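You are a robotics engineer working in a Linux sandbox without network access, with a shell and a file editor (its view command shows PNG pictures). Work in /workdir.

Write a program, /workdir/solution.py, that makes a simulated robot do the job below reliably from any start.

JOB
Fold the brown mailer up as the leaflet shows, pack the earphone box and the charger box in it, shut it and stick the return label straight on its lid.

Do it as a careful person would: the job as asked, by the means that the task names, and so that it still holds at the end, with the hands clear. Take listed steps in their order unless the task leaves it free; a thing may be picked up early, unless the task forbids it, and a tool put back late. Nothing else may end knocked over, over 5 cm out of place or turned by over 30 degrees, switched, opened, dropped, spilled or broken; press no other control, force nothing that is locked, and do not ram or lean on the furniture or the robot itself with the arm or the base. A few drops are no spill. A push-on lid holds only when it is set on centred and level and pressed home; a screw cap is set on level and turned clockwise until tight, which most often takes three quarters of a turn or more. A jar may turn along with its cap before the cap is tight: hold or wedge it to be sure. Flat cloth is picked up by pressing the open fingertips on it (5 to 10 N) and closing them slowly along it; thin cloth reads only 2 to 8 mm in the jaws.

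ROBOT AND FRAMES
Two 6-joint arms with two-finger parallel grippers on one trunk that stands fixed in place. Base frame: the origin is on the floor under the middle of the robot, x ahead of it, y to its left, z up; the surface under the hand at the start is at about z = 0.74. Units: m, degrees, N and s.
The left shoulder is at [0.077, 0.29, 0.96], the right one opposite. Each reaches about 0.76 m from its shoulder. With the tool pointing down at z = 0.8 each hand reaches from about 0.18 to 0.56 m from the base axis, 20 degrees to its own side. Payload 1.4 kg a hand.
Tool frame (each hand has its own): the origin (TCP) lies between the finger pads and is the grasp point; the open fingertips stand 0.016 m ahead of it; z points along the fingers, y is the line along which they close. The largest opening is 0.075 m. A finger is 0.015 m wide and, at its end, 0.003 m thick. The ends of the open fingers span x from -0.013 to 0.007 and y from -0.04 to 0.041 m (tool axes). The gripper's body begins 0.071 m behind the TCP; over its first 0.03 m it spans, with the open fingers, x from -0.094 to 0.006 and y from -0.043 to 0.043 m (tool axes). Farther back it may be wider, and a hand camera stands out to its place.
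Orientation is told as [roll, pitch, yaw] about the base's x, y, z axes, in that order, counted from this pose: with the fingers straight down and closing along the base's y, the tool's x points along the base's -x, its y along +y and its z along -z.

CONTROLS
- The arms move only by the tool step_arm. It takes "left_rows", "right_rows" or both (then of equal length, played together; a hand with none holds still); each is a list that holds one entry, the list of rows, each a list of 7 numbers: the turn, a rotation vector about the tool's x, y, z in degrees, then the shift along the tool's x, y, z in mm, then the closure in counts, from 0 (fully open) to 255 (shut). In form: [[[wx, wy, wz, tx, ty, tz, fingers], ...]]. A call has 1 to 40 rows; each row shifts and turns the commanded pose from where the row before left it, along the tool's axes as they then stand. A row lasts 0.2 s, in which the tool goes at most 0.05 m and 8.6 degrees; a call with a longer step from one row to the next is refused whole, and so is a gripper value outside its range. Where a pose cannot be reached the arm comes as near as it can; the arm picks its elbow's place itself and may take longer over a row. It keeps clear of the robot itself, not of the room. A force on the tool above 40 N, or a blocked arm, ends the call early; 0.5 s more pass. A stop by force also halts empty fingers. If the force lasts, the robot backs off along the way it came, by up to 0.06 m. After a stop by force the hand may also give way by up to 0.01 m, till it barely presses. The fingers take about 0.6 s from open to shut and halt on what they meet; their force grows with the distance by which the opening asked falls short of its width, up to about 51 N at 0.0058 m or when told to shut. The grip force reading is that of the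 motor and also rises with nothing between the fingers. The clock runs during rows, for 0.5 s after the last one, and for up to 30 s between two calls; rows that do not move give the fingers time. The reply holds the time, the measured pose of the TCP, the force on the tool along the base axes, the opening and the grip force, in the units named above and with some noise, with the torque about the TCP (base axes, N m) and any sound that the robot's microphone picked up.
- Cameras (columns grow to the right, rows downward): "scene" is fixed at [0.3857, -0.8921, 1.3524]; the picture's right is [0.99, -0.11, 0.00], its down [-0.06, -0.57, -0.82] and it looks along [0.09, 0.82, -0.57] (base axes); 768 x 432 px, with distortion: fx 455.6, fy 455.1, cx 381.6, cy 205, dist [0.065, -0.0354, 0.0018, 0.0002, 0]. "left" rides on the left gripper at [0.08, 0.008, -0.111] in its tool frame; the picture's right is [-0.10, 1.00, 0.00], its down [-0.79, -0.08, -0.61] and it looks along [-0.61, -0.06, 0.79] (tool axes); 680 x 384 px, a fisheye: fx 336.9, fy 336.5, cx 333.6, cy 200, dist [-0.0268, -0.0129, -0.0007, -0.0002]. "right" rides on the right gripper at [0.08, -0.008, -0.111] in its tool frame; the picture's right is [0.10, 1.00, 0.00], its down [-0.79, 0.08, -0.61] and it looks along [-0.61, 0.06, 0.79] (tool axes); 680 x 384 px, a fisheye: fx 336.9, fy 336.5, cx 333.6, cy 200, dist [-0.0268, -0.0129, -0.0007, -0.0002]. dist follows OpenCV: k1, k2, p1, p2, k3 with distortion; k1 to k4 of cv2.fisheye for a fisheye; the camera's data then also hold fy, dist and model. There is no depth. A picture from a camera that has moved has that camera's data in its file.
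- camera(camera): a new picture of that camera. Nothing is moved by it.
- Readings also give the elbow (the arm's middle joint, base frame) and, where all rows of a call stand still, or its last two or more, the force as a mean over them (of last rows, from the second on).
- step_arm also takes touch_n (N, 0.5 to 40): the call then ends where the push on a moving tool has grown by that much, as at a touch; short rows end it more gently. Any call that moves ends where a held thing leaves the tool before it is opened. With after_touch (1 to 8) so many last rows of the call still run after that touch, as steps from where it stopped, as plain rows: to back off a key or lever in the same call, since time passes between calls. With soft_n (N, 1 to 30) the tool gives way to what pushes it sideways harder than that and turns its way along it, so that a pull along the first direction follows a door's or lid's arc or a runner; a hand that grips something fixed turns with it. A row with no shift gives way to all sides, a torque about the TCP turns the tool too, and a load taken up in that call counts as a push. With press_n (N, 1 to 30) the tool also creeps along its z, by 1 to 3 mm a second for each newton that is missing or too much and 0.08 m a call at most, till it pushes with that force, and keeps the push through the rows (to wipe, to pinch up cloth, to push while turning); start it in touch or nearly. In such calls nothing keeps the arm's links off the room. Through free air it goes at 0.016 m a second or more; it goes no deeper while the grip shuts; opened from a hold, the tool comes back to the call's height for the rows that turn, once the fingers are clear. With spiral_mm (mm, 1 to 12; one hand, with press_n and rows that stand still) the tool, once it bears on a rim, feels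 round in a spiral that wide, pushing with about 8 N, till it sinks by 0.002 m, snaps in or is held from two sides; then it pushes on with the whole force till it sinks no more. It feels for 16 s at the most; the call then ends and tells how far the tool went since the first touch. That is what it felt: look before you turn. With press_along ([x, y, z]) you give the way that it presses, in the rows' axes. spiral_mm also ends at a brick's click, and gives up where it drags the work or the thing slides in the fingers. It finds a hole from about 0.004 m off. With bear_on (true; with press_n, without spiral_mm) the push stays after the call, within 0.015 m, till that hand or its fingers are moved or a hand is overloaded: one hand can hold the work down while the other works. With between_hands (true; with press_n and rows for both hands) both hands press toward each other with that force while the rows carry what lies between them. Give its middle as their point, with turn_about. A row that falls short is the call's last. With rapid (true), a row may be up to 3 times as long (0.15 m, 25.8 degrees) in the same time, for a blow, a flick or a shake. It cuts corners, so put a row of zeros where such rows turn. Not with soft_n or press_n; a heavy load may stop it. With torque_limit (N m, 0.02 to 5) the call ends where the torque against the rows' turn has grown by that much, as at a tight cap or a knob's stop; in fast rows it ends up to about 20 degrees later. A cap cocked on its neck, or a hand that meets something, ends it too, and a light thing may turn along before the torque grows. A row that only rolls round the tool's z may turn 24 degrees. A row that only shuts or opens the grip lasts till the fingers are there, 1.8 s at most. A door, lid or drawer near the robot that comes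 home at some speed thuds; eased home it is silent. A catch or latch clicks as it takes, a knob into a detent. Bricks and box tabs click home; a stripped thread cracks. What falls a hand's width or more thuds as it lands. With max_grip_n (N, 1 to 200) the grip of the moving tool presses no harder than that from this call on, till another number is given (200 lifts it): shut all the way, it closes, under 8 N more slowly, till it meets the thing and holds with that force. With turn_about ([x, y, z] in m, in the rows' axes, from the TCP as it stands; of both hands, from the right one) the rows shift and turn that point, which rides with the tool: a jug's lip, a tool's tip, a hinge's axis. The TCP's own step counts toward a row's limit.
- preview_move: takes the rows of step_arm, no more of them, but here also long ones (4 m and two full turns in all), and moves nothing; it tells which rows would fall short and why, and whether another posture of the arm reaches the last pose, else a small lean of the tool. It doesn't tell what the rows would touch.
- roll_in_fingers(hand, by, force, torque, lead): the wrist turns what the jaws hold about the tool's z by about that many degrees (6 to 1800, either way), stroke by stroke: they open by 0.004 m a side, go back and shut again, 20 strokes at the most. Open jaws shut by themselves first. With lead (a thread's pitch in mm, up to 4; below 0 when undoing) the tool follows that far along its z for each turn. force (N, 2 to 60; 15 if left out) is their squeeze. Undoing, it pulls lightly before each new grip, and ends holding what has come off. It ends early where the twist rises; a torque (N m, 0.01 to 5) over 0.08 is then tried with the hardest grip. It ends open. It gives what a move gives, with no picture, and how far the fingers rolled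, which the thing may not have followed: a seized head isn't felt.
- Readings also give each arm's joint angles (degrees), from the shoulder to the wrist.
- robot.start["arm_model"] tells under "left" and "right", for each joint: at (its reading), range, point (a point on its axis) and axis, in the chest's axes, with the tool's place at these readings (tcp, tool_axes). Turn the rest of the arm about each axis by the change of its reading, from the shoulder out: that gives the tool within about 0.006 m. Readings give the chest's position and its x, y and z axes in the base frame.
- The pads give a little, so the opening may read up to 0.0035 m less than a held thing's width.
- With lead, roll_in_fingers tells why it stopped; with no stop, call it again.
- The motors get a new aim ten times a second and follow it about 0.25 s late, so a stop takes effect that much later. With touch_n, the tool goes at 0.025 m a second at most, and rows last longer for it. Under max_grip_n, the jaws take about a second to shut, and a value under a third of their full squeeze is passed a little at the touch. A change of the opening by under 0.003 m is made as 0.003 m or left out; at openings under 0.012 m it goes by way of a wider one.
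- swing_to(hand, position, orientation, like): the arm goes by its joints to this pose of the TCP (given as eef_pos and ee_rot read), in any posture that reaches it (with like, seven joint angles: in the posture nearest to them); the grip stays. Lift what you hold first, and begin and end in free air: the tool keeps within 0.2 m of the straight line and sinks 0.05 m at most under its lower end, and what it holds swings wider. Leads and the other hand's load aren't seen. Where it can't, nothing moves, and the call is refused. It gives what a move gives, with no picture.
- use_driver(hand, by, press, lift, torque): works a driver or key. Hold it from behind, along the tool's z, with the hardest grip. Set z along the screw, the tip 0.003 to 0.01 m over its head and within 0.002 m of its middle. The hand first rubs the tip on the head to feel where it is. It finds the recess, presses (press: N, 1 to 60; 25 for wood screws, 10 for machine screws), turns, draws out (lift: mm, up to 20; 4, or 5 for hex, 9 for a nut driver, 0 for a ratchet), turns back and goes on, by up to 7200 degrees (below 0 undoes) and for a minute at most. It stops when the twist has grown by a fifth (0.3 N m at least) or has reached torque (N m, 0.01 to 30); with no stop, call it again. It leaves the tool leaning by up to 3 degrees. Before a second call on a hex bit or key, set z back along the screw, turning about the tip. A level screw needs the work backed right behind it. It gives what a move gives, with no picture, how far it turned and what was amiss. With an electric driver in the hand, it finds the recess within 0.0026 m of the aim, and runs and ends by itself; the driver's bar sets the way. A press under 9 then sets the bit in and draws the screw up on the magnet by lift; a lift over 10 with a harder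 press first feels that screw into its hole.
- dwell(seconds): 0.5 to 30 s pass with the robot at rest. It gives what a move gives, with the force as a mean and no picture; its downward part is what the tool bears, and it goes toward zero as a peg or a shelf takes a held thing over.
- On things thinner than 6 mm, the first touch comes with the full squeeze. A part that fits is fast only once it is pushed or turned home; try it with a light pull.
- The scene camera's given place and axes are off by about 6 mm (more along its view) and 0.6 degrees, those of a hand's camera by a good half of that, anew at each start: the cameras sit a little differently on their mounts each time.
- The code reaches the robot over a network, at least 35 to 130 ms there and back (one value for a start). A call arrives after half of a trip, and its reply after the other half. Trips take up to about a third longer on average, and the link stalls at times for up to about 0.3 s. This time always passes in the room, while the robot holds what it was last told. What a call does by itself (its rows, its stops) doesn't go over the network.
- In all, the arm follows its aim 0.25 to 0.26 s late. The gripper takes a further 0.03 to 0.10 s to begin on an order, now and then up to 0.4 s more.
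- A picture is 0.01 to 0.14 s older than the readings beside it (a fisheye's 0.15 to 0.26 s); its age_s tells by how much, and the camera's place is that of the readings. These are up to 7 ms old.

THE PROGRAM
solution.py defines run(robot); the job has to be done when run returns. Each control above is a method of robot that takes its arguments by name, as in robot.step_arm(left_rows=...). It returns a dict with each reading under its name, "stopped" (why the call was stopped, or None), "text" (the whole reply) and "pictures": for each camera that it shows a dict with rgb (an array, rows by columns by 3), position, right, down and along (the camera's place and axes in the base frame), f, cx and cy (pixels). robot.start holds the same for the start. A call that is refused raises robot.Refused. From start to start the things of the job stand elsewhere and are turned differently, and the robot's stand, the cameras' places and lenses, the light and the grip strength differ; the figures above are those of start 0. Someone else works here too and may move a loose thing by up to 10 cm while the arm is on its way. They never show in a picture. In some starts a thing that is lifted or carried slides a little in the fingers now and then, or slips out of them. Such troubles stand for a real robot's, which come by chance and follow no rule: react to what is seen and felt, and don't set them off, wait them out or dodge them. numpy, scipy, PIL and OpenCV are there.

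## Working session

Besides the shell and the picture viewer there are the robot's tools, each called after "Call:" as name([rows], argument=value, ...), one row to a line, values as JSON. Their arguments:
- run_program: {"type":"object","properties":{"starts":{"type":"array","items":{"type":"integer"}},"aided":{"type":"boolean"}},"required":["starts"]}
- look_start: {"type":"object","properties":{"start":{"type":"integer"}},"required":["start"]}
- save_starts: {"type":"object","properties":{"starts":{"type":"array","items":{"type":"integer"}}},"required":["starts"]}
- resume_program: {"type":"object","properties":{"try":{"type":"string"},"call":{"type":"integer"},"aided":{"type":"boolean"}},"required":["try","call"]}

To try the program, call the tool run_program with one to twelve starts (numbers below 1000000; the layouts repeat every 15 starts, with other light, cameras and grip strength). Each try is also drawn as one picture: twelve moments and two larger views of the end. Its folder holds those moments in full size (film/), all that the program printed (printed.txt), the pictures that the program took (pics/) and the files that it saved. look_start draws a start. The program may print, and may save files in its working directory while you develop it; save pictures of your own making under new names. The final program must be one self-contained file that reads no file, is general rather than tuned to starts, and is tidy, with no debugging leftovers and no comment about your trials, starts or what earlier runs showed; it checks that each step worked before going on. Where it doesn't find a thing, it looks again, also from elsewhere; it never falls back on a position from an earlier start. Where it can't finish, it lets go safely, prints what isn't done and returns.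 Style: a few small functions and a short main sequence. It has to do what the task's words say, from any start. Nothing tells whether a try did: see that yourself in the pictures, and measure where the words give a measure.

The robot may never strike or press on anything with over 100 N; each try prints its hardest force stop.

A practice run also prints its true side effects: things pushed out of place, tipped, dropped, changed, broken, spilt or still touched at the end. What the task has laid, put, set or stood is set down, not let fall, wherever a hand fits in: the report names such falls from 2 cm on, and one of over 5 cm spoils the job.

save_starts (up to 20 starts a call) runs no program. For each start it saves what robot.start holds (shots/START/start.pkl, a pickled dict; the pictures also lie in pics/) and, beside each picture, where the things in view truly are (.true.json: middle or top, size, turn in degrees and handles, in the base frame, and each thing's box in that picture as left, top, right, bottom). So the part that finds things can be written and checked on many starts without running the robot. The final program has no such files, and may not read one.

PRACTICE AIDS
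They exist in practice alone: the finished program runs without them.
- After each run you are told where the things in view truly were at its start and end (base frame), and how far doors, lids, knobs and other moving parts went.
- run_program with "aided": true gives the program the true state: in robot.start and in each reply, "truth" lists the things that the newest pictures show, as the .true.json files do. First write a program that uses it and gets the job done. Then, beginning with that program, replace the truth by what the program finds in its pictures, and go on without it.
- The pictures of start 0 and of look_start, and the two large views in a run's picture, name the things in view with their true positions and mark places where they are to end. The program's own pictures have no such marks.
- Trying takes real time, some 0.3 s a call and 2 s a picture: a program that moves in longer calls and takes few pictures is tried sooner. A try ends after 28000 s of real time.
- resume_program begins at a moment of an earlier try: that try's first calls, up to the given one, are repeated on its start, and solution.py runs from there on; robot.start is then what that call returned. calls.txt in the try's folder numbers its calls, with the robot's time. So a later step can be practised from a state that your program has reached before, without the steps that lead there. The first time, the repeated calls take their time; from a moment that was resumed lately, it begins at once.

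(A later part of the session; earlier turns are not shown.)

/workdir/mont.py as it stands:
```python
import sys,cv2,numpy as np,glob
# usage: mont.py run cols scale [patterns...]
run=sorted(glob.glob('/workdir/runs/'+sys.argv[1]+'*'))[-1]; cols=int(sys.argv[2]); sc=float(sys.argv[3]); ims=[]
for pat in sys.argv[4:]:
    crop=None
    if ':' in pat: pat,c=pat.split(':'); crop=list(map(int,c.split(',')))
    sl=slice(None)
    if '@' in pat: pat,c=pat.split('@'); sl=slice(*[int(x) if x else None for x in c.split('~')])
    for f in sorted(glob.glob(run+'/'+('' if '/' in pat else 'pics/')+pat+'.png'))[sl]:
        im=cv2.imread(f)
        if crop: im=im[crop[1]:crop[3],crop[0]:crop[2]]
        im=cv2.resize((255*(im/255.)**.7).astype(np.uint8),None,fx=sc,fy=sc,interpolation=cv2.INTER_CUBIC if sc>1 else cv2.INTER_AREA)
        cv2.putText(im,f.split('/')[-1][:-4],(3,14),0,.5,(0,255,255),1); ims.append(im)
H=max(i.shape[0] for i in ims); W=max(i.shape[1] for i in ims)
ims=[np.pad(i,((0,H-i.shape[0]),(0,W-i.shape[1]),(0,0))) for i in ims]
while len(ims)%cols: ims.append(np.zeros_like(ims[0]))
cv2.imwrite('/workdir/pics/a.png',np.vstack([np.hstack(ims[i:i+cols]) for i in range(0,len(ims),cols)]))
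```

View /workdir/pics/a.png

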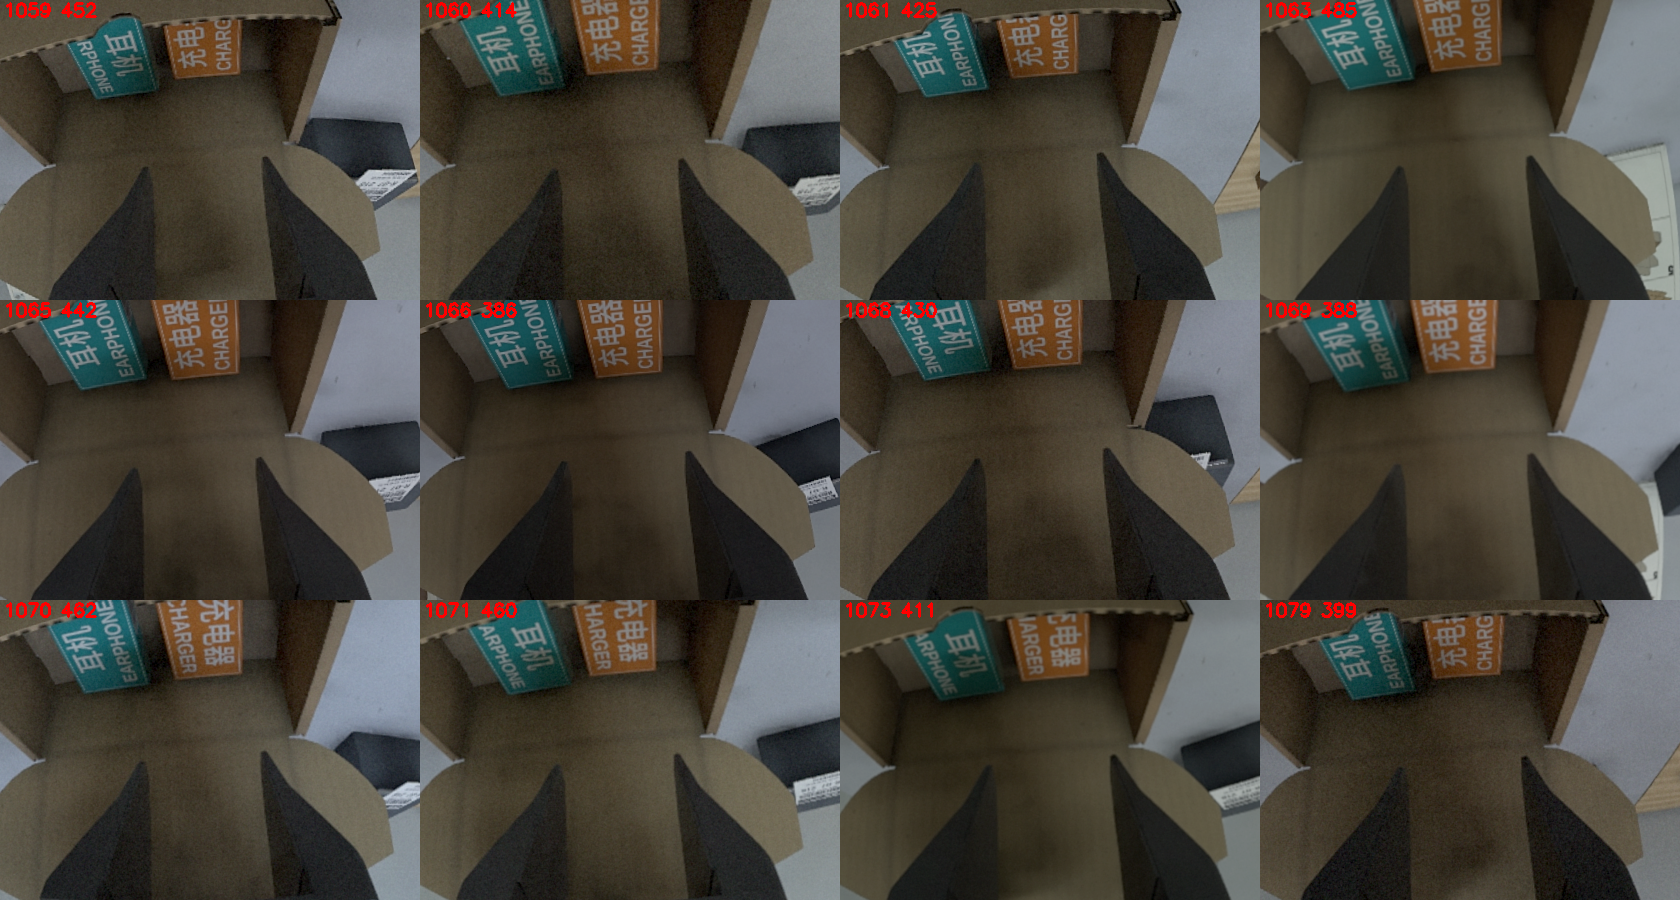

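```bash
cd /workdir && ls runs/096_start1070/pics | grep png | awk -F_ '$1>=395 && $1<=465' | tr '\n' ' '; python3 mont.py 096_start1070 4 0.62 '4[0-5][0-9]_left'; grep -v "step_arm$\|camera$\|swing_to$" runs/096_start1068/calls.txt | head
```

```text
398_left.png 401_left.png 411_left.png 414_left.png 424_left.png 436_left.png 438_left.png 442_left.png 445_left.png 451_left.png 454_left.png 457_left.png 462_left.png 
```

View /workdir/pics/a.png

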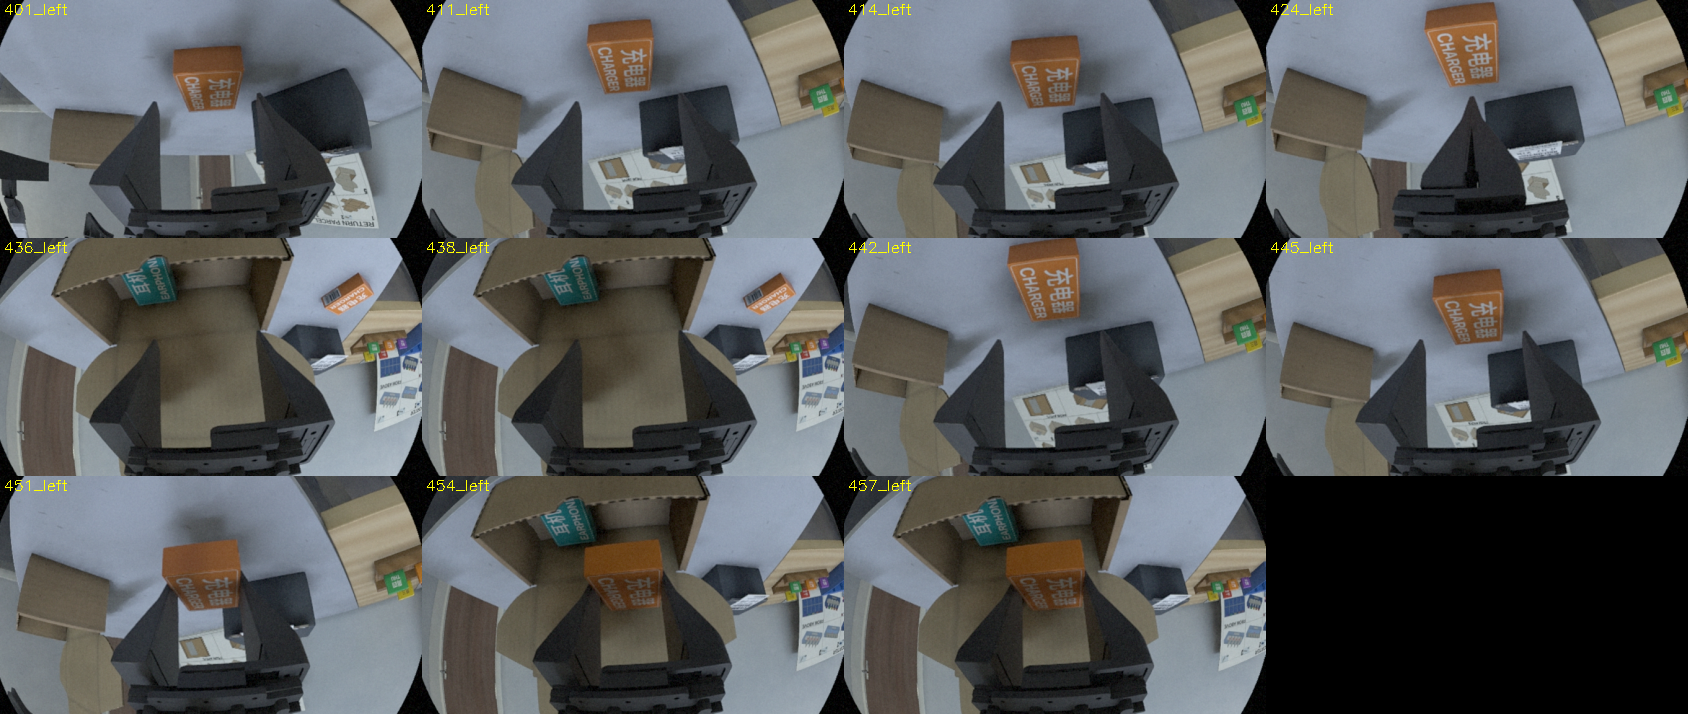

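Call:
run_program(starts=[1045,1054,1057,1062,1067,1072,1074,1077,1078,1082,1085,1094])

```text
start 1045: the program ran to its end; ended at 707 s after 479 calls; force stops 0; side effects: none; picture: runs/097_start1045/film.png
truly, at the start (base frame, m): brown mailer middle [0.415, -0.157, 0.741], turned -68.0 degrees; earphone box middle [0.44, 0.178, 0.749], turned 146.0 degrees; brown mailer inside top [0.419, -0.156, 0.743], turned -68.0 degrees; charger box middle [0.324, 0.158, 0.75], turned -137.0 degrees; return label middle [0.598, 0.109, 0.815], turned -95.0 degrees; brown mailer left front ear middle [0.29, -0.083, 0.741], turned to -0.0 degrees (shut 90.0, open 0.0); brown mailer front wall middle [0.332, -0.19, 0.741], turned to 0.0 degrees (shut 90.0, open 0.0); brown mailer left outer wall middle [0.368, -0.039, 0.741], turned to -0.0 degrees (shut 90.0, open 0.0); brown mailer left inner wall middle [0.341, 0.029, 0.741], turned to 0.0 degrees (shut 90.0, open 0.0); brown mailer left wall top middle [0.354, -0.005, 0.741], turned to 0.0 degrees (shut 90.0, open 0.0); brown mailer left back ear middle [0.455, -0.017, 0.741], turned to 0.0 degrees (shut 90.0, open 0.0); brown mailer back wall middle [0.499, -0.124, 0.741], turned to -0.0 degrees (shut 90.0, open 0.0); brown mailer right front ear middle [0.375, -0.297, 0.741], turned to -0.0 degrees (shut 90.0, open 0.0); brown mailer right outer wall middle [0.462, -0.275, 0.741], turned to -0.0 degrees (shut 90.0, open 0.0); brown mailer left lid wing middle [0.541, 0.008, 0.741], turned to 0.0 degrees (shut 90.0, open 0.0); brown mailer right back ear middle [0.54, -0.231, 0.741], turned to 0.0 degrees (shut 90.0, open 0.0)
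truly, at the end (base frame, m): brown mailer middle [0.406, -0.076, 0.741], turned -101.0 degrees; return label middle [0.403, -0.099, 0.808], turned -101.0 degrees; brown mailer right wall top middle [0.389, -0.165, 0.809], turned to 81.4 degrees (shut 90.0, open 0.0); brown mailer right outer wall middle [0.389, -0.168, 0.775], turned to 89.6 degrees (shut 90.0, open 0.0); brown mailer right lid wing middle [0.393, -0.151, 0.782], turned to 103.1 degrees (shut 90.0, open 0.0); brown mailer lid middle [0.407, -0.076, 0.806], turned to 91.5 degrees (shut 90.0, open 0.0); brown mailer front wall middle [0.351, -0.065, 0.775], turned to 89.4 degrees (shut 90.0, open 0.0); brown mailer tuck flap middle [0.354, -0.066, 0.774], turned to 88.1 degrees (shut 90.0, open 0.0); brown mailer back wall middle [0.461, -0.087, 0.775], turned to 90.9 degrees (shut 90.0, open 0.0); brown mailer left wall top middle [0.423, 0.012, 0.809], turned to 81.2 degrees (shut 90.0, open 0.0); green day flag middle [0.632, 0.393, 0.77], turned -90.0 degrees; brown mailer left outer wall middle [0.424, 0.016, 0.775], turned to 89.6 degrees (shut 90.0, open 0.0); orange day flag middle [0.632, 0.455, 0.77], turned -90.0 degrees; brown mailer left inner wall middle [0.423, 0.009, 0.777], turned to 98.1 degrees (shut 90.0, open 0.0); brown mailer left lid wing middle [0.423, 0.0, 0.782], turned to 99.5 degrees (shut 90.0, open 0.0); purple day flag middle [0.632, 0.517, 0.77], turned -90.0 degrees
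truly, parts that move: brown mailer left front ear turns from 90 (shut) to 0 (open) degrees: -0 at the start, -57.4 to 161.9 on the way, 89.5 at the end; brown mailer front wall turns from 90 (shut) to 0 (open) degrees: 0 at the start, 0 to 158 on the way, 89.4 at the end; brown mailer left outer wall turns from 90 (shut) to 0 (open) degrees: -0 at the start, -0.2 to 90.4 on the way, 89.6 at the end; brown mailer left inner wall turns from 90 (shut) to 0 (open) degrees: 0 at the start, 0 to 110.3 on the way, 98.1 at the end; brown mailer left wall top turns from 90 (shut) to 0 (open) degrees: 0 at the start, -0.5 to 99.1 on the way, 81.2 at the end; brown mailer left back ear turns from 90 (shut) to 0 (open) degrees: 0 at the start, -18.6 to 172 on the way, 89.5 at the end; brown mailer back wall turns from 90 (shut) to 0 (open) degrees: -0 at the start, -0 to 145.9 on the way, 90.9 at the end; brown mailer right front ear turns from 90 (shut) to 0 (open) degrees: -0 at the start, -57.4 to 172 on the way, 89.5 at the end

start 1054: the program ran to its end; ended at 615 s after 381 calls; force stops 1, the hardest at 40 N; side effects: none; picture: runs/097_start1054/film.png
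truly, at the start (base frame, m): brown mailer middle [0.382, -0.039, 0.741], turned -83.0 degrees; earphone box middle [0.484, 0.298, 0.749], turned 139.0 degrees; brown mailer inside top [0.386, -0.039, 0.743], turned -83.0 degrees; charger box middle [0.584, 0.174, 0.75], turned -110.0 degrees; return label middle [0.66, 0.264, 0.815], turned -93.0 degrees; brown mailer front wall middle [0.293, -0.05, 0.741], turned to -0.0 degrees (shut 90.0, open 0.0); brown mailer left inner wall middle [0.359, 0.159, 0.741], turned to 0.0 degrees (shut 90.0, open 0.0); brown mailer left front ear middle [0.28, 0.065, 0.741], turned to -0.0 degrees (shut 90.0, open 0.0); brown mailer right front ear middle [0.307, -0.164, 0.741], turned to -0.0 degrees (shut 90.0, open 0.0); brown mailer left wall top middle [0.363, 0.123, 0.741], turned to 0.0 degrees (shut 90.0, open 0.0); brown mailer left outer wall middle [0.367, 0.087, 0.741], turned to -0.0 degrees (shut 90.0, open 0.0); brown mailer right outer wall middle [0.396, -0.166, 0.741], turned to -0.0 degrees (shut 90.0, open 0.0); brown mailer right wall top middle [0.4, -0.202, 0.741], turned to 0.0 degrees (shut 90.0, open 0.0); brown mailer back wall middle [0.471, -0.029, 0.741], turned to -0.0 degrees (shut 90.0, open 0.0); brown mailer left back ear middle [0.457, 0.085, 0.741], turned to 0.0 degrees (shut 90.0, open 0.0); brown mailer right back ear middle [0.483, -0.144, 0.741], turned to 0.0 degrees (shut 90.0, open 0.0)
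truly, at the end (base frame, m): brown mailer middle [0.399, -0.101, 0.798], turned -87.0 degrees; brown mailer inside top [0.4, -0.101, 0.794], turned -87.0 degrees; charger box middle [0.579, 0.175, 0.75], turned -110.0 degrees; return label middle [0.66, 0.264, 0.815], turned -93.0 degrees; brown mailer right outer wall middle [0.436, -0.193, 0.798], turned to 89.6 degrees (shut 90.0, open 0.0); brown mailer left outer wall middle [0.428, -0.007, 0.798], turned to 89.7 degrees (shut 90.0, open 0.0); brown mailer right lid wing middle [0.525, -0.203, 0.742], turned to 0.1 degrees (shut 90.0, open 0.0); brown mailer front wall middle [0.432, -0.1, 0.854], turned to 90.0 degrees (shut 90.0, open 0.0); green day flag middle [0.682, 0.443, 0.77], turned -90.0 degrees; label feeder middle [0.7, 0.262, 0.777], turned -93.0 degrees; brown mailer left lid wing middle [0.516, 0.011, 0.742], turned to 0.2 degrees (shut 90.0, open 0.0); orange day flag middle [0.682, 0.505, 0.77], turned -90.0 degrees
truly, parts that move: brown mailer front wall turns from 90 (shut) to 0 (open) degrees: -0 at the start, -0.1 to 161.9 on the way, 90 at the end; brown mailer left inner wall turns from 90 (shut) to 0 (open) degrees: 0 at the start, 0 to 110.4 on the way, 99.1 at the end; brown mailer left front ear turns from 90 (shut) to 0 (open) degrees: -0 at the start, -71.2 to 167.6 on the way, 89.5 at the end; brown mailer right front ear turns from 90 (shut) to 0 (open) degrees: -0 at the start, -71.2 to 172 on the way, 89.5 at the end; brown mailer left wall top turns from 90 (shut) to 0 (open) degrees: 0 at the start, -0.6 to 99.2 on the way, 80.1 at the end; brown mailer left outer wall turns from 90 (shut) to 0 (open) degrees: -0 at the start, -0.3 to 90.4 on the way, 89.7 at the end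; brown mailer right outer wall turns from 90 (shut) to 0 (open) degrees: -0 at the start, -0.1 to 90.4 on the way, 89.6 at the end; brown mailer right wall top turns from 90 (shut) to 0 (open) degrees: 0 at the start, 0 to 99.4 on the way, 81.6 at the end
Could not pack the charger box, as a move was stopped.
Could not pack the charger box, as the mailer is not to be seen.
Could not pack the charger box, as the mailer is not to be seen.
Could not pack the charger box, as the mailer is not to be seen.
Stopped. Not done: pack the charger box, fold the flap, fold the wings, shut the lid, take the label, stick the label on, smooth the label

start 1057: the program ran to its end; ended at 763 s after 511 calls; force stops 0; side effects: none; picture: runs/097_start1057/film.png
truly, at the start (base frame, m): brown mailer middle [0.441, -0.231, 0.741], turned -48.0 degrees; earphone box middle [0.361, 0.089, 0.749], turned -93.0 degrees; brown mailer inside top [0.444, -0.228, 0.743], turned -48.0 degrees; charger box middle [0.452, 0.084, 0.75], turned 148.0 degrees; return label middle [0.624, 0.099, 0.815], turned -120.0 degrees; brown mailer left outer wall middle [0.356, -0.136, 0.741], turned to -0.0 degrees (shut 90.0, open 0.0); brown mailer left front ear middle [0.298, -0.204, 0.741], turned to -0.0 degrees (shut 90.0, open 0.0); brown mailer left wall top middle [0.331, -0.109, 0.741], turned to -0.0 degrees (shut 90.0, open 0.0); brown mailer front wall middle [0.374, -0.291, 0.741], turned to 0.0 degrees (shut 90.0, open 0.0); brown mailer left inner wall middle [0.307, -0.082, 0.741], turned to 0.0 degrees (shut 90.0, open 0.0); brown mailer left back ear middle [0.43, -0.086, 0.741], turned to 0.0 degrees (shut 90.0, open 0.0); brown mailer back wall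 middle [0.508, -0.17, 0.741], turned to -0.0 degrees (shut 90.0, open 0.0); brown mailer right front ear middle [0.451, -0.376, 0.741], turned to -0.0 degrees (shut 90.0, open 0.0); brown mailer left lid wing middle [0.502, -0.032, 0.741], turned to 0.0 degrees (shut 90.0, open 0.0); brown mailer right outer wall middle [0.525, -0.325, 0.741], turned to -0.0 degrees (shut 90.0, open 0.0); brown mailer lid middle [0.573, -0.112, 0.741], turned to -0.0 degrees (shut 90.0, open 0.0)
truly, at the end (base frame, m): brown mailer middle [0.395, -0.082, 0.741], turned -105.0 degrees; return label middle [0.391, -0.103, 0.808], turned -104.0 degrees; brown mailer right wall top middle [0.371, -0.169, 0.809], turned to 80.6 degrees (shut 90.0, open 0.0); brown mailer right outer wall middle [0.37, -0.173, 0.775], turned to 89.7 degrees (shut 90.0, open 0.0); brown mailer right inner wall middle [0.372, -0.166, 0.777], turned to 98.7 degrees (shut 90.0, open 0.0); brown mailer right lid wing middle [0.376, -0.156, 0.782], turned to 103.1 degrees (shut 90.0, open 0.0); brown mailer lid middle [0.395, -0.083, 0.806], turned to 91.5 degrees (shut 90.0, open 0.0); brown mailer back wall middle [0.448, -0.097, 0.775], turned to 91.0 degrees (shut 90.0, open 0.0); brown mailer front wall middle [0.34, -0.067, 0.775], turned to 89.4 degrees (shut 90.0, open 0.0); brown mailer tuck flap middle [0.343, -0.068, 0.774], turned to 88.2 degrees (shut 90.0, open 0.0); brown mailer left wall top middle [0.419, 0.004, 0.809], turned to 81.4 degrees (shut 90.0, open 0.0); brown mailer left front ear middle [0.388, 0.013, 0.774], turned to 89.5 degrees (shut 90.0, open 0.0); brown mailer left outer wall middle [0.419, 0.008, 0.775], turned to 89.6 degrees (shut 90.0, open 0.0); brown mailer left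 inner wall middle [0.418, 0.001, 0.777], turned to 97.9 degrees (shut 90.0, open 0.0); brown mailer left lid wing middle [0.417, -0.008, 0.782], turned to 99.3 degrees (shut 90.0, open 0.0); orange day flag middle [0.682, 0.355, 0.77], turned -90.0 degrees
truly, parts that move: brown mailer left outer wall turns from 90 (shut) to 0 (open) degrees: -0 at the start, -0.6 to 90.4 on the way, 89.6 at the end; brown mailer left front ear turns from 90 (shut) to 0 (open) degrees: -0 at the start, -55.6 to 163.6 on the way, 89.5 at the end; brown mailer left wall top turns from 90 (shut) to 0 (open) degrees: -0 at the start, -0.5 to 99.2 on the way, 81.4 at the end; brown mailer front wall turns from 90 (shut) to 0 (open) degrees: 0 at the start, -0.1 to 157.5 on the way, 89.4 at the end; brown mailer left inner wall turns from 90 (shut) to 0 (open) degrees: 0 at the start, 0 to 109.7 on the way, 97.9 at the end; brown mailer left back ear turns from 90 (shut) to 0 (open) degrees: 0 at the start, -19.2 to 172 on the way, 89.5 at the end; brown mailer back wall turns from 90 (shut) to 0 (open) degrees: -0 at the start, -0.1 to 146.2 on the way, 91 at the end; brown mailer right front ear turns from 90 (shut) to 0 (open) degrees: -0 at the start, -55.6 to 172 on the way, 89.5 at the end

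start 1062: the program ran to its end; ended at 778 s after 526 calls; force stops 1, the hardest at 40 N; side effects: none; picture: runs/097_start1062/film.png
truly, at the start (base frame, m): brown mailer middle [0.357, -0.269, 0.741], turned -105.0 degrees; earphone box middle [0.309, 0.036, 0.749], turned -179.0 degrees; brown mailer inside top [0.361, -0.27, 0.743], turned -105.0 degrees; charger box middle [0.291, 0.173, 0.75], turned 126.0 degrees; return label middle [0.413, 0.158, 0.815], turned -84.0 degrees; brown mailer front wall middle [0.27, -0.246, 0.741], turned to 0.0 degrees (shut 90.0, open 0.0); brown mailer back wall middle [0.444, -0.293, 0.741], turned to -0.0 degrees (shut 90.0, open 0.0); brown mailer left outer wall middle [0.39, -0.147, 0.741], turned to -0.0 degrees (shut 90.0, open 0.0); brown mailer left front ear middle [0.301, -0.135, 0.741], turned to -0.0 degrees (shut 90.0, open 0.0); brown mailer left back ear middle [0.472, -0.181, 0.741], turned to 0.0 degrees (shut 90.0, open 0.0); brown mailer left wall top middle [0.399, -0.111, 0.741], turned to 0.0 degrees (shut 90.0, open 0.0); brown mailer right outer wall middle [0.324, -0.392, 0.741], turned to -0.0 degrees (shut 90.0, open 0.0); brown mailer right front ear middle [0.241, -0.358, 0.741], turned to -0.0 degrees (shut 90.0, open 0.0); brown mailer right back ear middle [0.413, -0.403, 0.741], turned to 0.0 degrees (shut 90.0, open 0.0); brown mailer left inner wall middle [0.409, -0.076, 0.741], turned to 0.0 degrees (shut 90.0, open 0.0); brown mailer right wall top middle [0.314, -0.428, 0.741], turned to -0.0 degrees (shut 90.0, open 0.0)
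truly, at the end (base frame, m): brown mailer middle [0.392, -0.072, 0.741], turned -104.0 degrees; earphone box middle [0.387, -0.099, 0.752], turned 164.0 degrees; return label middle [0.38, -0.095, 0.808], turned -104.0 degrees; brown mailer right wall top middle [0.37, -0.16, 0.809], turned to 80.8 degrees (shut 90.0, open 0.0); brown mailer right outer wall middle [0.369, -0.163, 0.775], turned to 89.7 degrees (shut 90.0, open 0.0); brown mailer right inner wall middle [0.371, -0.156, 0.777], turned to 98.5 degrees (shut 90.0, open 0.0); brown mailer right lid wing middle [0.375, -0.147, 0.782], turned to 103.0 degrees (shut 90.0, open 0.0); label feeder middle [0.453, 0.162, 0.777], turned -84.0 degrees; brown mailer lid middle [0.392, -0.073, 0.806], turned to 91.5 degrees (shut 90.0, open 0.0); green day flag middle [0.582, 0.343, 0.77], turned -90.0 degrees; brown mailer front wall middle [0.337, -0.059, 0.775], turned to 89.4 degrees (shut 90.0, open 0.0); brown mailer tuck flap middle [0.34, -0.059, 0.774], turned to 88.1 degrees (shut 90.0, open 0.0); orange day flag middle [0.582, 0.405, 0.77], turned -90.0 degrees; brown mailer back wall middle [0.446, -0.086, 0.775], turned to 90.9 degrees (shut 90.0, open 0.0); purple day flag middle [0.582, 0.467, 0.77], turned -90.0 degrees; brown mailer left wall top middle [0.414, 0.015, 0.809], turned to 84.3 degrees (shut 90.0, open 0.0)
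truly, parts that move: brown mailer front wall turns from 90 (shut) to 0 (open) degrees: 0 at the start, 0 to 159.6 on the way, 89.4 at the end; brown mailer back wall turns from 90 (shut) to 0 (open) degrees: -0 at the start, -0 to 146.3 on the way, 90.9 at the end; brown mailer left outer wall turns from 90 (shut) to 0 (open) degrees: -0 at the start, -0.7 to 90.4 on the way, 89.6 at the end; brown mailer left front ear turns from 90 (shut) to 0 (open) degrees: -0 at the start, -62.3 to 170.6 on the way, 89.5 at the end; brown mailer left back ear turns from 90 (shut) to 0 (open) degrees: 0 at the start, -19.7 to 153.1 on the way, 89.5 at the end; brown mailer left wall top turns from 90 (shut) to 0 (open) degrees: 0 at the start, -0.6 to 99.6 on the way, 84.3 at the end; brown mailer right outer wall turns from 90 (shut) to 0 (open) degrees: -0 at the start, -0.1 to 90.4 on the way, 89.7 at the end; brown mailer right front ear turns from 90 (shut) to 0 (open) degrees: -0 at the start, -62.3 to 172 on the way, 89.5 at the end

start 1067: the program ran to its end; ended at 836 s after 547 calls; force stops 0; side effects: none; picture: runs/097_start1067/film.png
truly, at the start (base frame, m): brown mailer middle [0.476, -0.173, 0.741], turned -176.0 degrees; earphone box middle [0.359, 0.197, 0.749], turned 2.0 degrees; brown mailer inside top [0.477, -0.177, 0.743], turned -176.0 degrees; charger box middle [0.368, 0.036, 0.75], turned 29.0 degrees; return label middle [0.52, 0.122, 0.815], turned -121.0 degrees; brown mailer right wall top middle [0.313, -0.185, 0.741], turned to -0.0 degrees (shut 90.0, open 0.0); brown mailer right inner wall middle [0.277, -0.187, 0.741], turned to -0.0 degrees (shut 90.0, open 0.0); brown mailer right outer wall middle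 [0.35, -0.182, 0.741], turned to -0.0 degrees (shut 90.0, open 0.0); brown mailer right front ear middle [0.355, -0.093, 0.741], turned to -0.0 degrees (shut 90.0, open 0.0); brown mailer right back ear middle [0.368, -0.27, 0.741], turned to 0.0 degrees (shut 90.0, open 0.0); brown mailer front wall middle [0.47, -0.083, 0.741], turned to 0.0 degrees (shut 90.0, open 0.0); brown mailer back wall middle [0.483, -0.263, 0.741], turned to -0.0 degrees (shut 90.0, open 0.0); brown mailer right lid wing middle [0.383, -0.359, 0.741], turned to 0.0 degrees (shut 90.0, open 0.0); label feeder middle [0.555, 0.101, 0.777], turned -121.0 degrees; brown mailer lid middle [0.49, -0.351, 0.741], turned to -0.0 degrees (shut 90.0, open 0.0); brown mailer left front ear middle [0.585, -0.076, 0.741], turned to -0.0 degrees (shut 90.0, open 0.0)
truly, at the end (base frame, m): brown mailer middle [0.393, -0.045, 0.741], turned -92.0 degrees; return label middle [0.387, -0.069, 0.808], turned -91.0 degrees; brown mailer right wall top middle [0.39, -0.135, 0.809], turned to 81.0 degrees (shut 90.0, open 0.0); brown mailer right outer wall middle [0.39, -0.139, 0.775], turned to 89.7 degrees (shut 90.0, open 0.0); brown mailer right inner wall middle [0.39, -0.132, 0.777], turned to 98.3 degrees (shut 90.0, open 0.0); brown mailer right lid wing middle [0.392, -0.122, 0.782], turned to 103.1 degrees (shut 90.0, open 0.0); brown mailer lid middle [0.393, -0.045, 0.806], turned to 91.4 degrees (shut 90.0, open 0.0); brown mailer left wall top middle [0.395, 0.045, 0.809], turned to 82.3 degrees (shut 90.0, open 0.0); brown mailer front wall middle [0.336, -0.044, 0.775], turned to 89.4 degrees (shut 90.0, open 0.0); brown mailer tuck flap middle [0.339, -0.044, 0.774], turned to 88.2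 degrees (shut 90.0, open 0.0); brown mailer left front ear middle [0.364, 0.046, 0.774], turned to 89.5 degrees (shut 90.0, open 0.0); brown mailer left outer wall middle [0.395, 0.048, 0.775], turned to 89.6 degrees (shut 90.0, open 0.0); brown mailer left inner wall middle [0.395, 0.041, 0.776], turned to 97.0 degrees (shut 90.0, open 0.0); brown mailer left lid wing middle [0.396, 0.032, 0.782], turned to 99.8 degrees (shut 90.0, open 0.0); brown mailer back wall middle [0.449, -0.047, 0.775], turned to 91.0 degrees (shut 90.0, open 0.0); label feeder middle [0.555, 0.101, 0.777], turned -121.0 degrees
truly, parts that move: brown mailer right wall top turns from 90 (shut) to 0 (open) degrees: -0 at the start, -0 to 99.2 on the way, 81 at the end; brown mailer right inner wall turns from 90 (shut) to 0 (open) degrees: -0 at the start, -0 to 108.9 on the way, 98.3 at the end; brown mailer right outer wall turns from 90 (shut) to 0 (open) degrees: -0 at the start, -0.1 to 90.4 on the way, 89.7 at the end; brown mailer right front ear turns from 90 (shut) to 0 (open) degrees: -0 at the start, -62.9 to 172 on the way, 89.5 at the end; brown mailer right back ear turns from 90 (shut) to 0 (open) degrees: 0 at the start, -18.6 to 172 on the way, 89.5 at the end; brown mailer front wall turns from 90 (shut) to 0 (open) degrees: 0 at the start, -0.1 to 159.8 on the way, 89.4 at the end; brown mailer back wall turns from 90 (shut) to 0 (open) degrees: -0 at the start, -0 to 145.8 on the way, 91 at the end; brown mailer right lid wing turns from 90 (shut) to 0 (open) degrees: 0 at the start, -0.2 to 172 on the way, 103.1 at the end

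start 1072: the program ran to its end; ended at 757 s after 514 calls; force stops 0; side effects: none; picture: runs/097_start1072/film.png
truly, at the start (base frame, m): brown mailer middle [0.441, -0.231, 0.741], turned -48.0 degrees; earphone box middle [0.361, 0.089, 0.749], turned -93.0 degrees; brown mailer inside top [0.444, -0.228, 0.743], turned -48.0 degrees; charger box middle [0.452, 0.084, 0.75], turned 148.0 degrees; return label middle [0.624, 0.099, 0.815], turned -120.0 degrees; brown mailer left front ear middle [0.298, -0.204, 0.741], turned to -0.0 degrees (shut 90.0, open 0.0); brown mailer left outer wall middle [0.356, -0.136, 0.741], turned to -0.0 degrees (shut 90.0, open 0.0); brown mailer left wall top middle [0.331, -0.109, 0.741], turned to -0.0 degrees (shut 90.0, open 0.0); brown mailer front wall middle [0.374, -0.291, 0.741], turned to 0.0 degrees (shut 90.0, open 0.0); brown mailer left inner wall middle [0.307, -0.082, 0.741], turned to 0.0 degrees (shut 90.0, open 0.0); brown mailer left back ear middle [0.43, -0.086, 0.741], turned to 0.0 degrees (shut 90.0, open 0.0); brown mailer back wall middle [0.508, -0.17, 0.741], turned to -0.0 degrees (shut 90.0, open 0.0); brown mailer right front ear middle [0.451, -0.376, 0.741], turned to -0.0 degrees (shut 90.0, open 0.0); brown mailer right outer wall middle [0.525, -0.325, 0.741], turned to -0.0 degrees (shut 90.0, open 0.0); brown mailer left lid wing middle [0.502, -0.032, 0.741], turned to 0.0 degrees (shut 90.0, open 0.0); brown mailer lid middle [0.573, -0.112, 0.741], turned to -0.0 degrees (shut 90.0, open 0.0)
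truly, at the end (base frame, m): brown mailer middle [0.41, -0.087, 0.741], turned -103.0 degrees; return label middle [0.408, -0.111, 0.808], turned -103.0 degrees; brown mailer right wall top middle [0.39, -0.175, 0.809], turned to 80.7 degrees (shut 90.0, open 0.0); brown mailer right outer wall middle [0.389, -0.178, 0.775], turned to 89.7 degrees (shut 90.0, open 0.0); brown mailer right inner wall middle [0.391, -0.171, 0.777], turned to 98.7 degrees (shut 90.0, open 0.0); brown mailer right lid wing middle [0.395, -0.162, 0.782], turned to 103.1 degrees (shut 90.0, open 0.0); brown mailer lid middle [0.41, -0.087, 0.806], turned to 91.5 degrees (shut 90.0, open 0.0); brown mailer front wall middle [0.354, -0.074, 0.775], turned to 89.4 degrees (shut 90.0, open 0.0); brown mailer tuck flap middle [0.357, -0.075, 0.774], turned to 88.1 degrees (shut 90.0, open 0.0); brown mailer back wall middle [0.464, -0.099, 0.775], turned to 91.0 degrees (shut 90.0, open 0.0); brown mailer left wall top middle [0.429, 0.001, 0.809], turned to 82.4 degrees (shut 90.0, open 0.0); brown mailer left front ear middle [0.398, 0.008, 0.774], turned to 89.5 degrees (shut 90.0, open 0.0); brown mailer left outer wall middle [0.43, 0.005, 0.775], turned to 89.6 degrees (shut 90.0, open 0.0); brown mailer left inner wall middle [0.429, -0.002, 0.776], turned to 96.9 degrees (shut 90.0, open 0.0); brown mailer left lid wing middle [0.428, -0.011, 0.782], turned to 99.0 degrees (shut 90.0, open 0.0); orange day flag middle [0.682, 0.355, 0.77], turned -90.0 degrees
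truly, parts that move: brown mailer left front ear turns from 90 (shut) to 0 (open) degrees: -0 at the start, -59.9 to 165.4 on the way, 89.5 at the end; brown mailer left outer wall turns from 90 (shut) to 0 (open) degrees: -0 at the start, -0.6 to 90.4 on the way, 89.6 at the end; brown mailer left wall top turns from 90 (shut) to 0 (open) degrees: -0 at the start, -0.5 to 99.4 on the way, 82.4 at the end; brown mailer front wall turns from 90 (shut) to 0 (open) degrees: 0 at the start, -0.2 to 159 on the way, 89.4 at the end; brown mailer left inner wall turns from 90 (shut) to 0 (open) degrees: 0 at the start, 0 to 99.3 on the way, 96.9 at the end; brown mailer left back ear turns from 90 (shut) to 0 (open) degrees: 0 at the start, -18.3 to 172 on the way, 89.5 at the end; brown mailer back wall turns from 90 (shut) to 0 (open) degrees: -0 at the start, -0.1 to 145.8 on the way, 91 at the end; brown mailer right front ear turns from 90 (shut) to 0 (open) degrees: -0 at the start, -59.9 to 172 on the way, 89.5 at the end

start 1074: the program ran to its end; ended at 895 s after 610 calls; force stops 0; side effects: none; picture: runs/097_start1074/film.png
truly, at the start (base frame, m): brown mailer middle [0.342, -0.126, 0.741], turned -66.0 degrees; earphone box middle [0.225, 0.214, 0.749], turned -97.0 degrees; brown mailer inside top [0.345, -0.124, 0.743], turned -66.0 degrees; charger box middle [0.411, 0.144, 0.75], turned -121.0 degrees; return label middle [0.518, 0.157, 0.815], turned -102.0 degrees; brown mailer front wall middle [0.26, -0.163, 0.741], turned to 0.0 degrees (shut 90.0, open 0.0); brown mailer left front ear middle [0.213, -0.058, 0.741], turned to -0.0 degrees (shut 90.0, open 0.0); brown mailer left outer wall middle [0.289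, -0.01, 0.741], turned to -0.0 degrees (shut 90.0, open 0.0); brown mailer back wall middle [0.424, -0.089, 0.741], turned to -0.0 degrees (shut 90.0, open 0.0); brown mailer right front ear middle [0.308, -0.267, 0.741], turned to -0.0 degrees (shut 90.0, open 0.0); brown mailer right outer wall middle [0.394, -0.242, 0.741], turned to -0.0 degrees (shut 90.0, open 0.0); brown mailer left wall top middle [0.274, 0.023, 0.741], turned to 0.0 degrees (shut 90.0, open 0.0); brown mailer left back ear middle [0.375, 0.015, 0.741], turned to 0.0 degrees (shut 90.0, open 0.0); brown mailer right wall top middle [0.409, -0.275, 0.741], turned to 0.0 degrees (shut 90.0, open 0.0); brown mailer right back ear middle [0.47, -0.194, 0.741], turned to 0.0 degrees (shut 90.0, open 0.0); brown mailer left inner wall middle [0.259, 0.056, 0.741], turned to 0.0 degrees (shut 90.0, open 0.0)
truly, at the end (base frame, m): brown mailer middle [0.366, -0.042, 0.741], turned -98.0 degrees; return label middle [0.36, -0.064, 0.808], turned -98.0 degrees; brown mailer right wall top middle [0.353, -0.131, 0.809], turned to 81.0 degrees (shut 90.0, open 0.0); brown mailer right outer wall middle [0.352, -0.134, 0.775], turned to 89.7 degrees (shut 90.0, open 0.0); brown mailer right inner wall middle [0.353, -0.127, 0.777], turned to 98.3 degrees (shut 90.0, open 0.0); brown mailer right lid wing middle [0.356, -0.118, 0.782], turned to 103.1 degrees (shut 90.0, open 0.0); green day flag middle [0.532, 0.343, 0.77], turned -90.0 degrees; orange day flag middle [0.532, 0.405, 0.77], turned -90.0 degrees; purple day flag middle [0.532, 0.467, 0.77], turned -90.0 degrees; brown mailer left wall top middle [0.379, 0.047, 0.809], turned to 82.1 degrees (shut 90.0, open 0.0); brown mailer lid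 middle [0.366, -0.042, 0.806], turned to 91.5 degrees (shut 90.0, open 0.0); brown mailer left front ear middle [0.348, 0.052, 0.774], turned to 89.5 degrees (shut 90.0, open 0.0); brown mailer left outer wall middle [0.38, 0.051, 0.775], turned to 89.6 degrees (shut 90.0, open 0.0); brown mailer front wall middle [0.31, -0.034, 0.775], turned to 89.4 degrees (shut 90.0, open 0.0); brown mailer tuck flap middle [0.313, -0.034, 0.774], turned to 88.1 degrees (shut 90.0, open 0.0); brown mailer left inner wall middle [0.379, 0.044, 0.776], turned to 97.3 degrees (shut 90.0, open 0.0)
truly, parts that move: brown mailer front wall turns from 90 (shut) to 0 (open) degrees: 0 at the start, -0.1 to 161.8 on the way, 89.4 at the end; brown mailer left front ear turns from 90 (shut) to 0 (open) degrees: -0 at the start, -70.8 to 167.4 on the way, 89.5 at the end; brown mailer left outer wall turns from 90 (shut) to 0 (open) degrees: -0 at the start, -0.2 to 90.4 on the way, 89.6 at the end; brown mailer back wall turns from 90 (shut) to 0 (open) degrees: -0 at the start, -0 to 146.4 on the way, 90.9 at the end; brown mailer right front ear turns from 90 (shut) to 0 (open) degrees: -0 at the start, -70.8 to 172 on the way, 89.5 at the end; brown mailer right outer wall turns from 90 (shut) to 0 (open) degrees: -0 at the start, -0.1 to 90.4 on the way, 89.7 at the end; brown mailer left wall top turns from 90 (shut) to 0 (open) degrees: 0 at the start, -0.5 to 99.1 on the way, 82.1 at the end; brown mailer left back ear turns from 90 (shut) to 0 (open) degrees: 0 at the start, -19.8 to 171.9 on the way, 89.5 at the end
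Could not pack the charger box, as the charger box has slipped in the fingers.
Could not pack the charger box, as the charger box has slipped in the fingers.

start 1077: the program ran to its end; ended at 905 s after 577 calls; force stops 0; side effects: none; picture: runs/097_start1077/film.png
truly, at the start (base frame, m): brown mailer middle [0.357, -0.269, 0.741], turned -105.0 degrees; earphone box middle [0.309, 0.036, 0.749], turned -179.0 degrees; brown mailer inside top [0.361, -0.27, 0.743], turned -105.0 degrees; charger box middle [0.291, 0.173, 0.75], turned 126.0 degrees; return label middle [0.413, 0.158, 0.815], turned -84.0 degrees; brown mailer front wall middle [0.27, -0.246, 0.741], turned to 0.0 degrees (shut 90.0, open 0.0); brown mailer left front ear middle [0.301, -0.135, 0.741], turned to -0.0 degrees (shut 90.0, open 0.0); brown mailer left outer wall middle [0.39, -0.147, 0.741], turned to -0.0 degrees (shut 90.0, open 0.0); brown mailer left wall top middle [0.399, -0.111, 0.741], turned to 0.0 degrees (shut 90.0, open 0.0); brown mailer back wall middle [0.444, -0.293, 0.741], turned to -0.0 degrees (shut 90.0, open 0.0); label feeder middle [0.453, 0.162, 0.777], turned -84.0 degrees; brown mailer left back ear middle [0.472, -0.181, 0.741], turned to 0.0 degrees (shut 90.0, open 0.0); brown mailer left inner wall middle [0.409, -0.076, 0.741], turned to 0.0 degrees (shut 90.0, open 0.0); brown mailer right front ear middle [0.241, -0.358, 0.741], turned to -0.0 degrees (shut 90.0, open 0.0); brown mailer right outer wall middle [0.324, -0.392, 0.741], turned to -0.0 degrees (shut 90.0, open 0.0); brown mailer right back ear middle [0.413, -0.403, 0.741], turned to 0.0 degrees (shut 90.0, open 0.0)
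truly, at the end (base frame, m): brown mailer middle [0.387, -0.068, 0.741], turned -103.0 degrees; earphone box middle [0.384, -0.095, 0.752], turned 167.0 degrees; return label middle [0.378, -0.092, 0.808], turned -103.0 degrees; brown mailer right wall top middle [0.366, -0.155, 0.809], turned to 80.8 degrees (shut 90.0, open 0.0); brown mailer right outer wall middle [0.366, -0.159, 0.775], turned to 89.7 degrees (shut 90.0, open 0.0); brown mailer right inner wall middle [0.367, -0.152, 0.777], turned to 98.5 degrees (shut 90.0, open 0.0); brown mailer right lid wing middle [0.371, -0.142, 0.782], turned to 103.1 degrees (shut 90.0, open 0.0); label feeder middle [0.453, 0.162, 0.777], turned -84.0 degrees; brown mailer lid middle [0.387, -0.068, 0.806], turned to 91.4 degrees (shut 90.0, open 0.0); green day flag middle [0.582, 0.343, 0.77], turned -90.0 degrees; brown mailer front wall middle [0.331, -0.055, 0.775], turned to 89.4 degrees (shut 90.0, open 0.0); brown mailer tuck flap middle [0.334, -0.056, 0.774], turned to 88.2 degrees (shut 90.0, open 0.0); orange day flag middle [0.582, 0.405, 0.77], turned -90.0 degrees; brown mailer back wall middle [0.441, -0.08, 0.775], turned to 91.0 degrees (shut 90.0, open 0.0); brown mailer left wall top middle [0.407, 0.02, 0.809], turned to 81.2 degrees (shut 90.0, open 0.0); purple day flag middle [0.582, 0.467, 0.77], turned -90.0 degrees
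truly, parts that move: brown mailer front wall turns from 90 (shut) to 0 (open) degrees: 0 at the start, 0 to 161.5 on the way, 89.4 at the end; brown mailer left front ear turns from 90 (shut) to 0 (open) degrees: -0 at the start, -69.1 to 165.9 on the way, 89.5 at the end; brown mailer left outer wall turns from 90 (shut) to 0 (open) degrees: -0 at the start, -0.7 to 90.4 on the way, 89.7 at the end; brown mailer left wall top turns from 90 (shut) to 0 (open) degrees: 0 at the start, -0.6 to 99.2 on the way, 81.2 at the end; brown mailer back wall turns from 90 (shut) to 0 (open) degrees: -0 at the start, -0 to 146.3 on the way, 91 at the end; brown mailer left back ear turns from 90 (shut) to 0 (open) degrees: 0 at the start, -19.6 to 172 on the way, 89.5 at the end; brown mailer left inner wall turns from 90 (shut) to 0 (open) degrees: 0 at the start, 0 to 111.1 on the way, 98.2 at the end; brown mailer right front ear turns from 90 (shut) to 0 (open) degrees: -0 at the start, -69.1 to 172 on the way, 89.5 at the end
Could not turn the right ears in, as the right ears do not stay in.

start 1078: the program ran to its end; ended at 810 s after 547 calls; force stops 0; side effects: none; picture: runs/097_start1078/film.png
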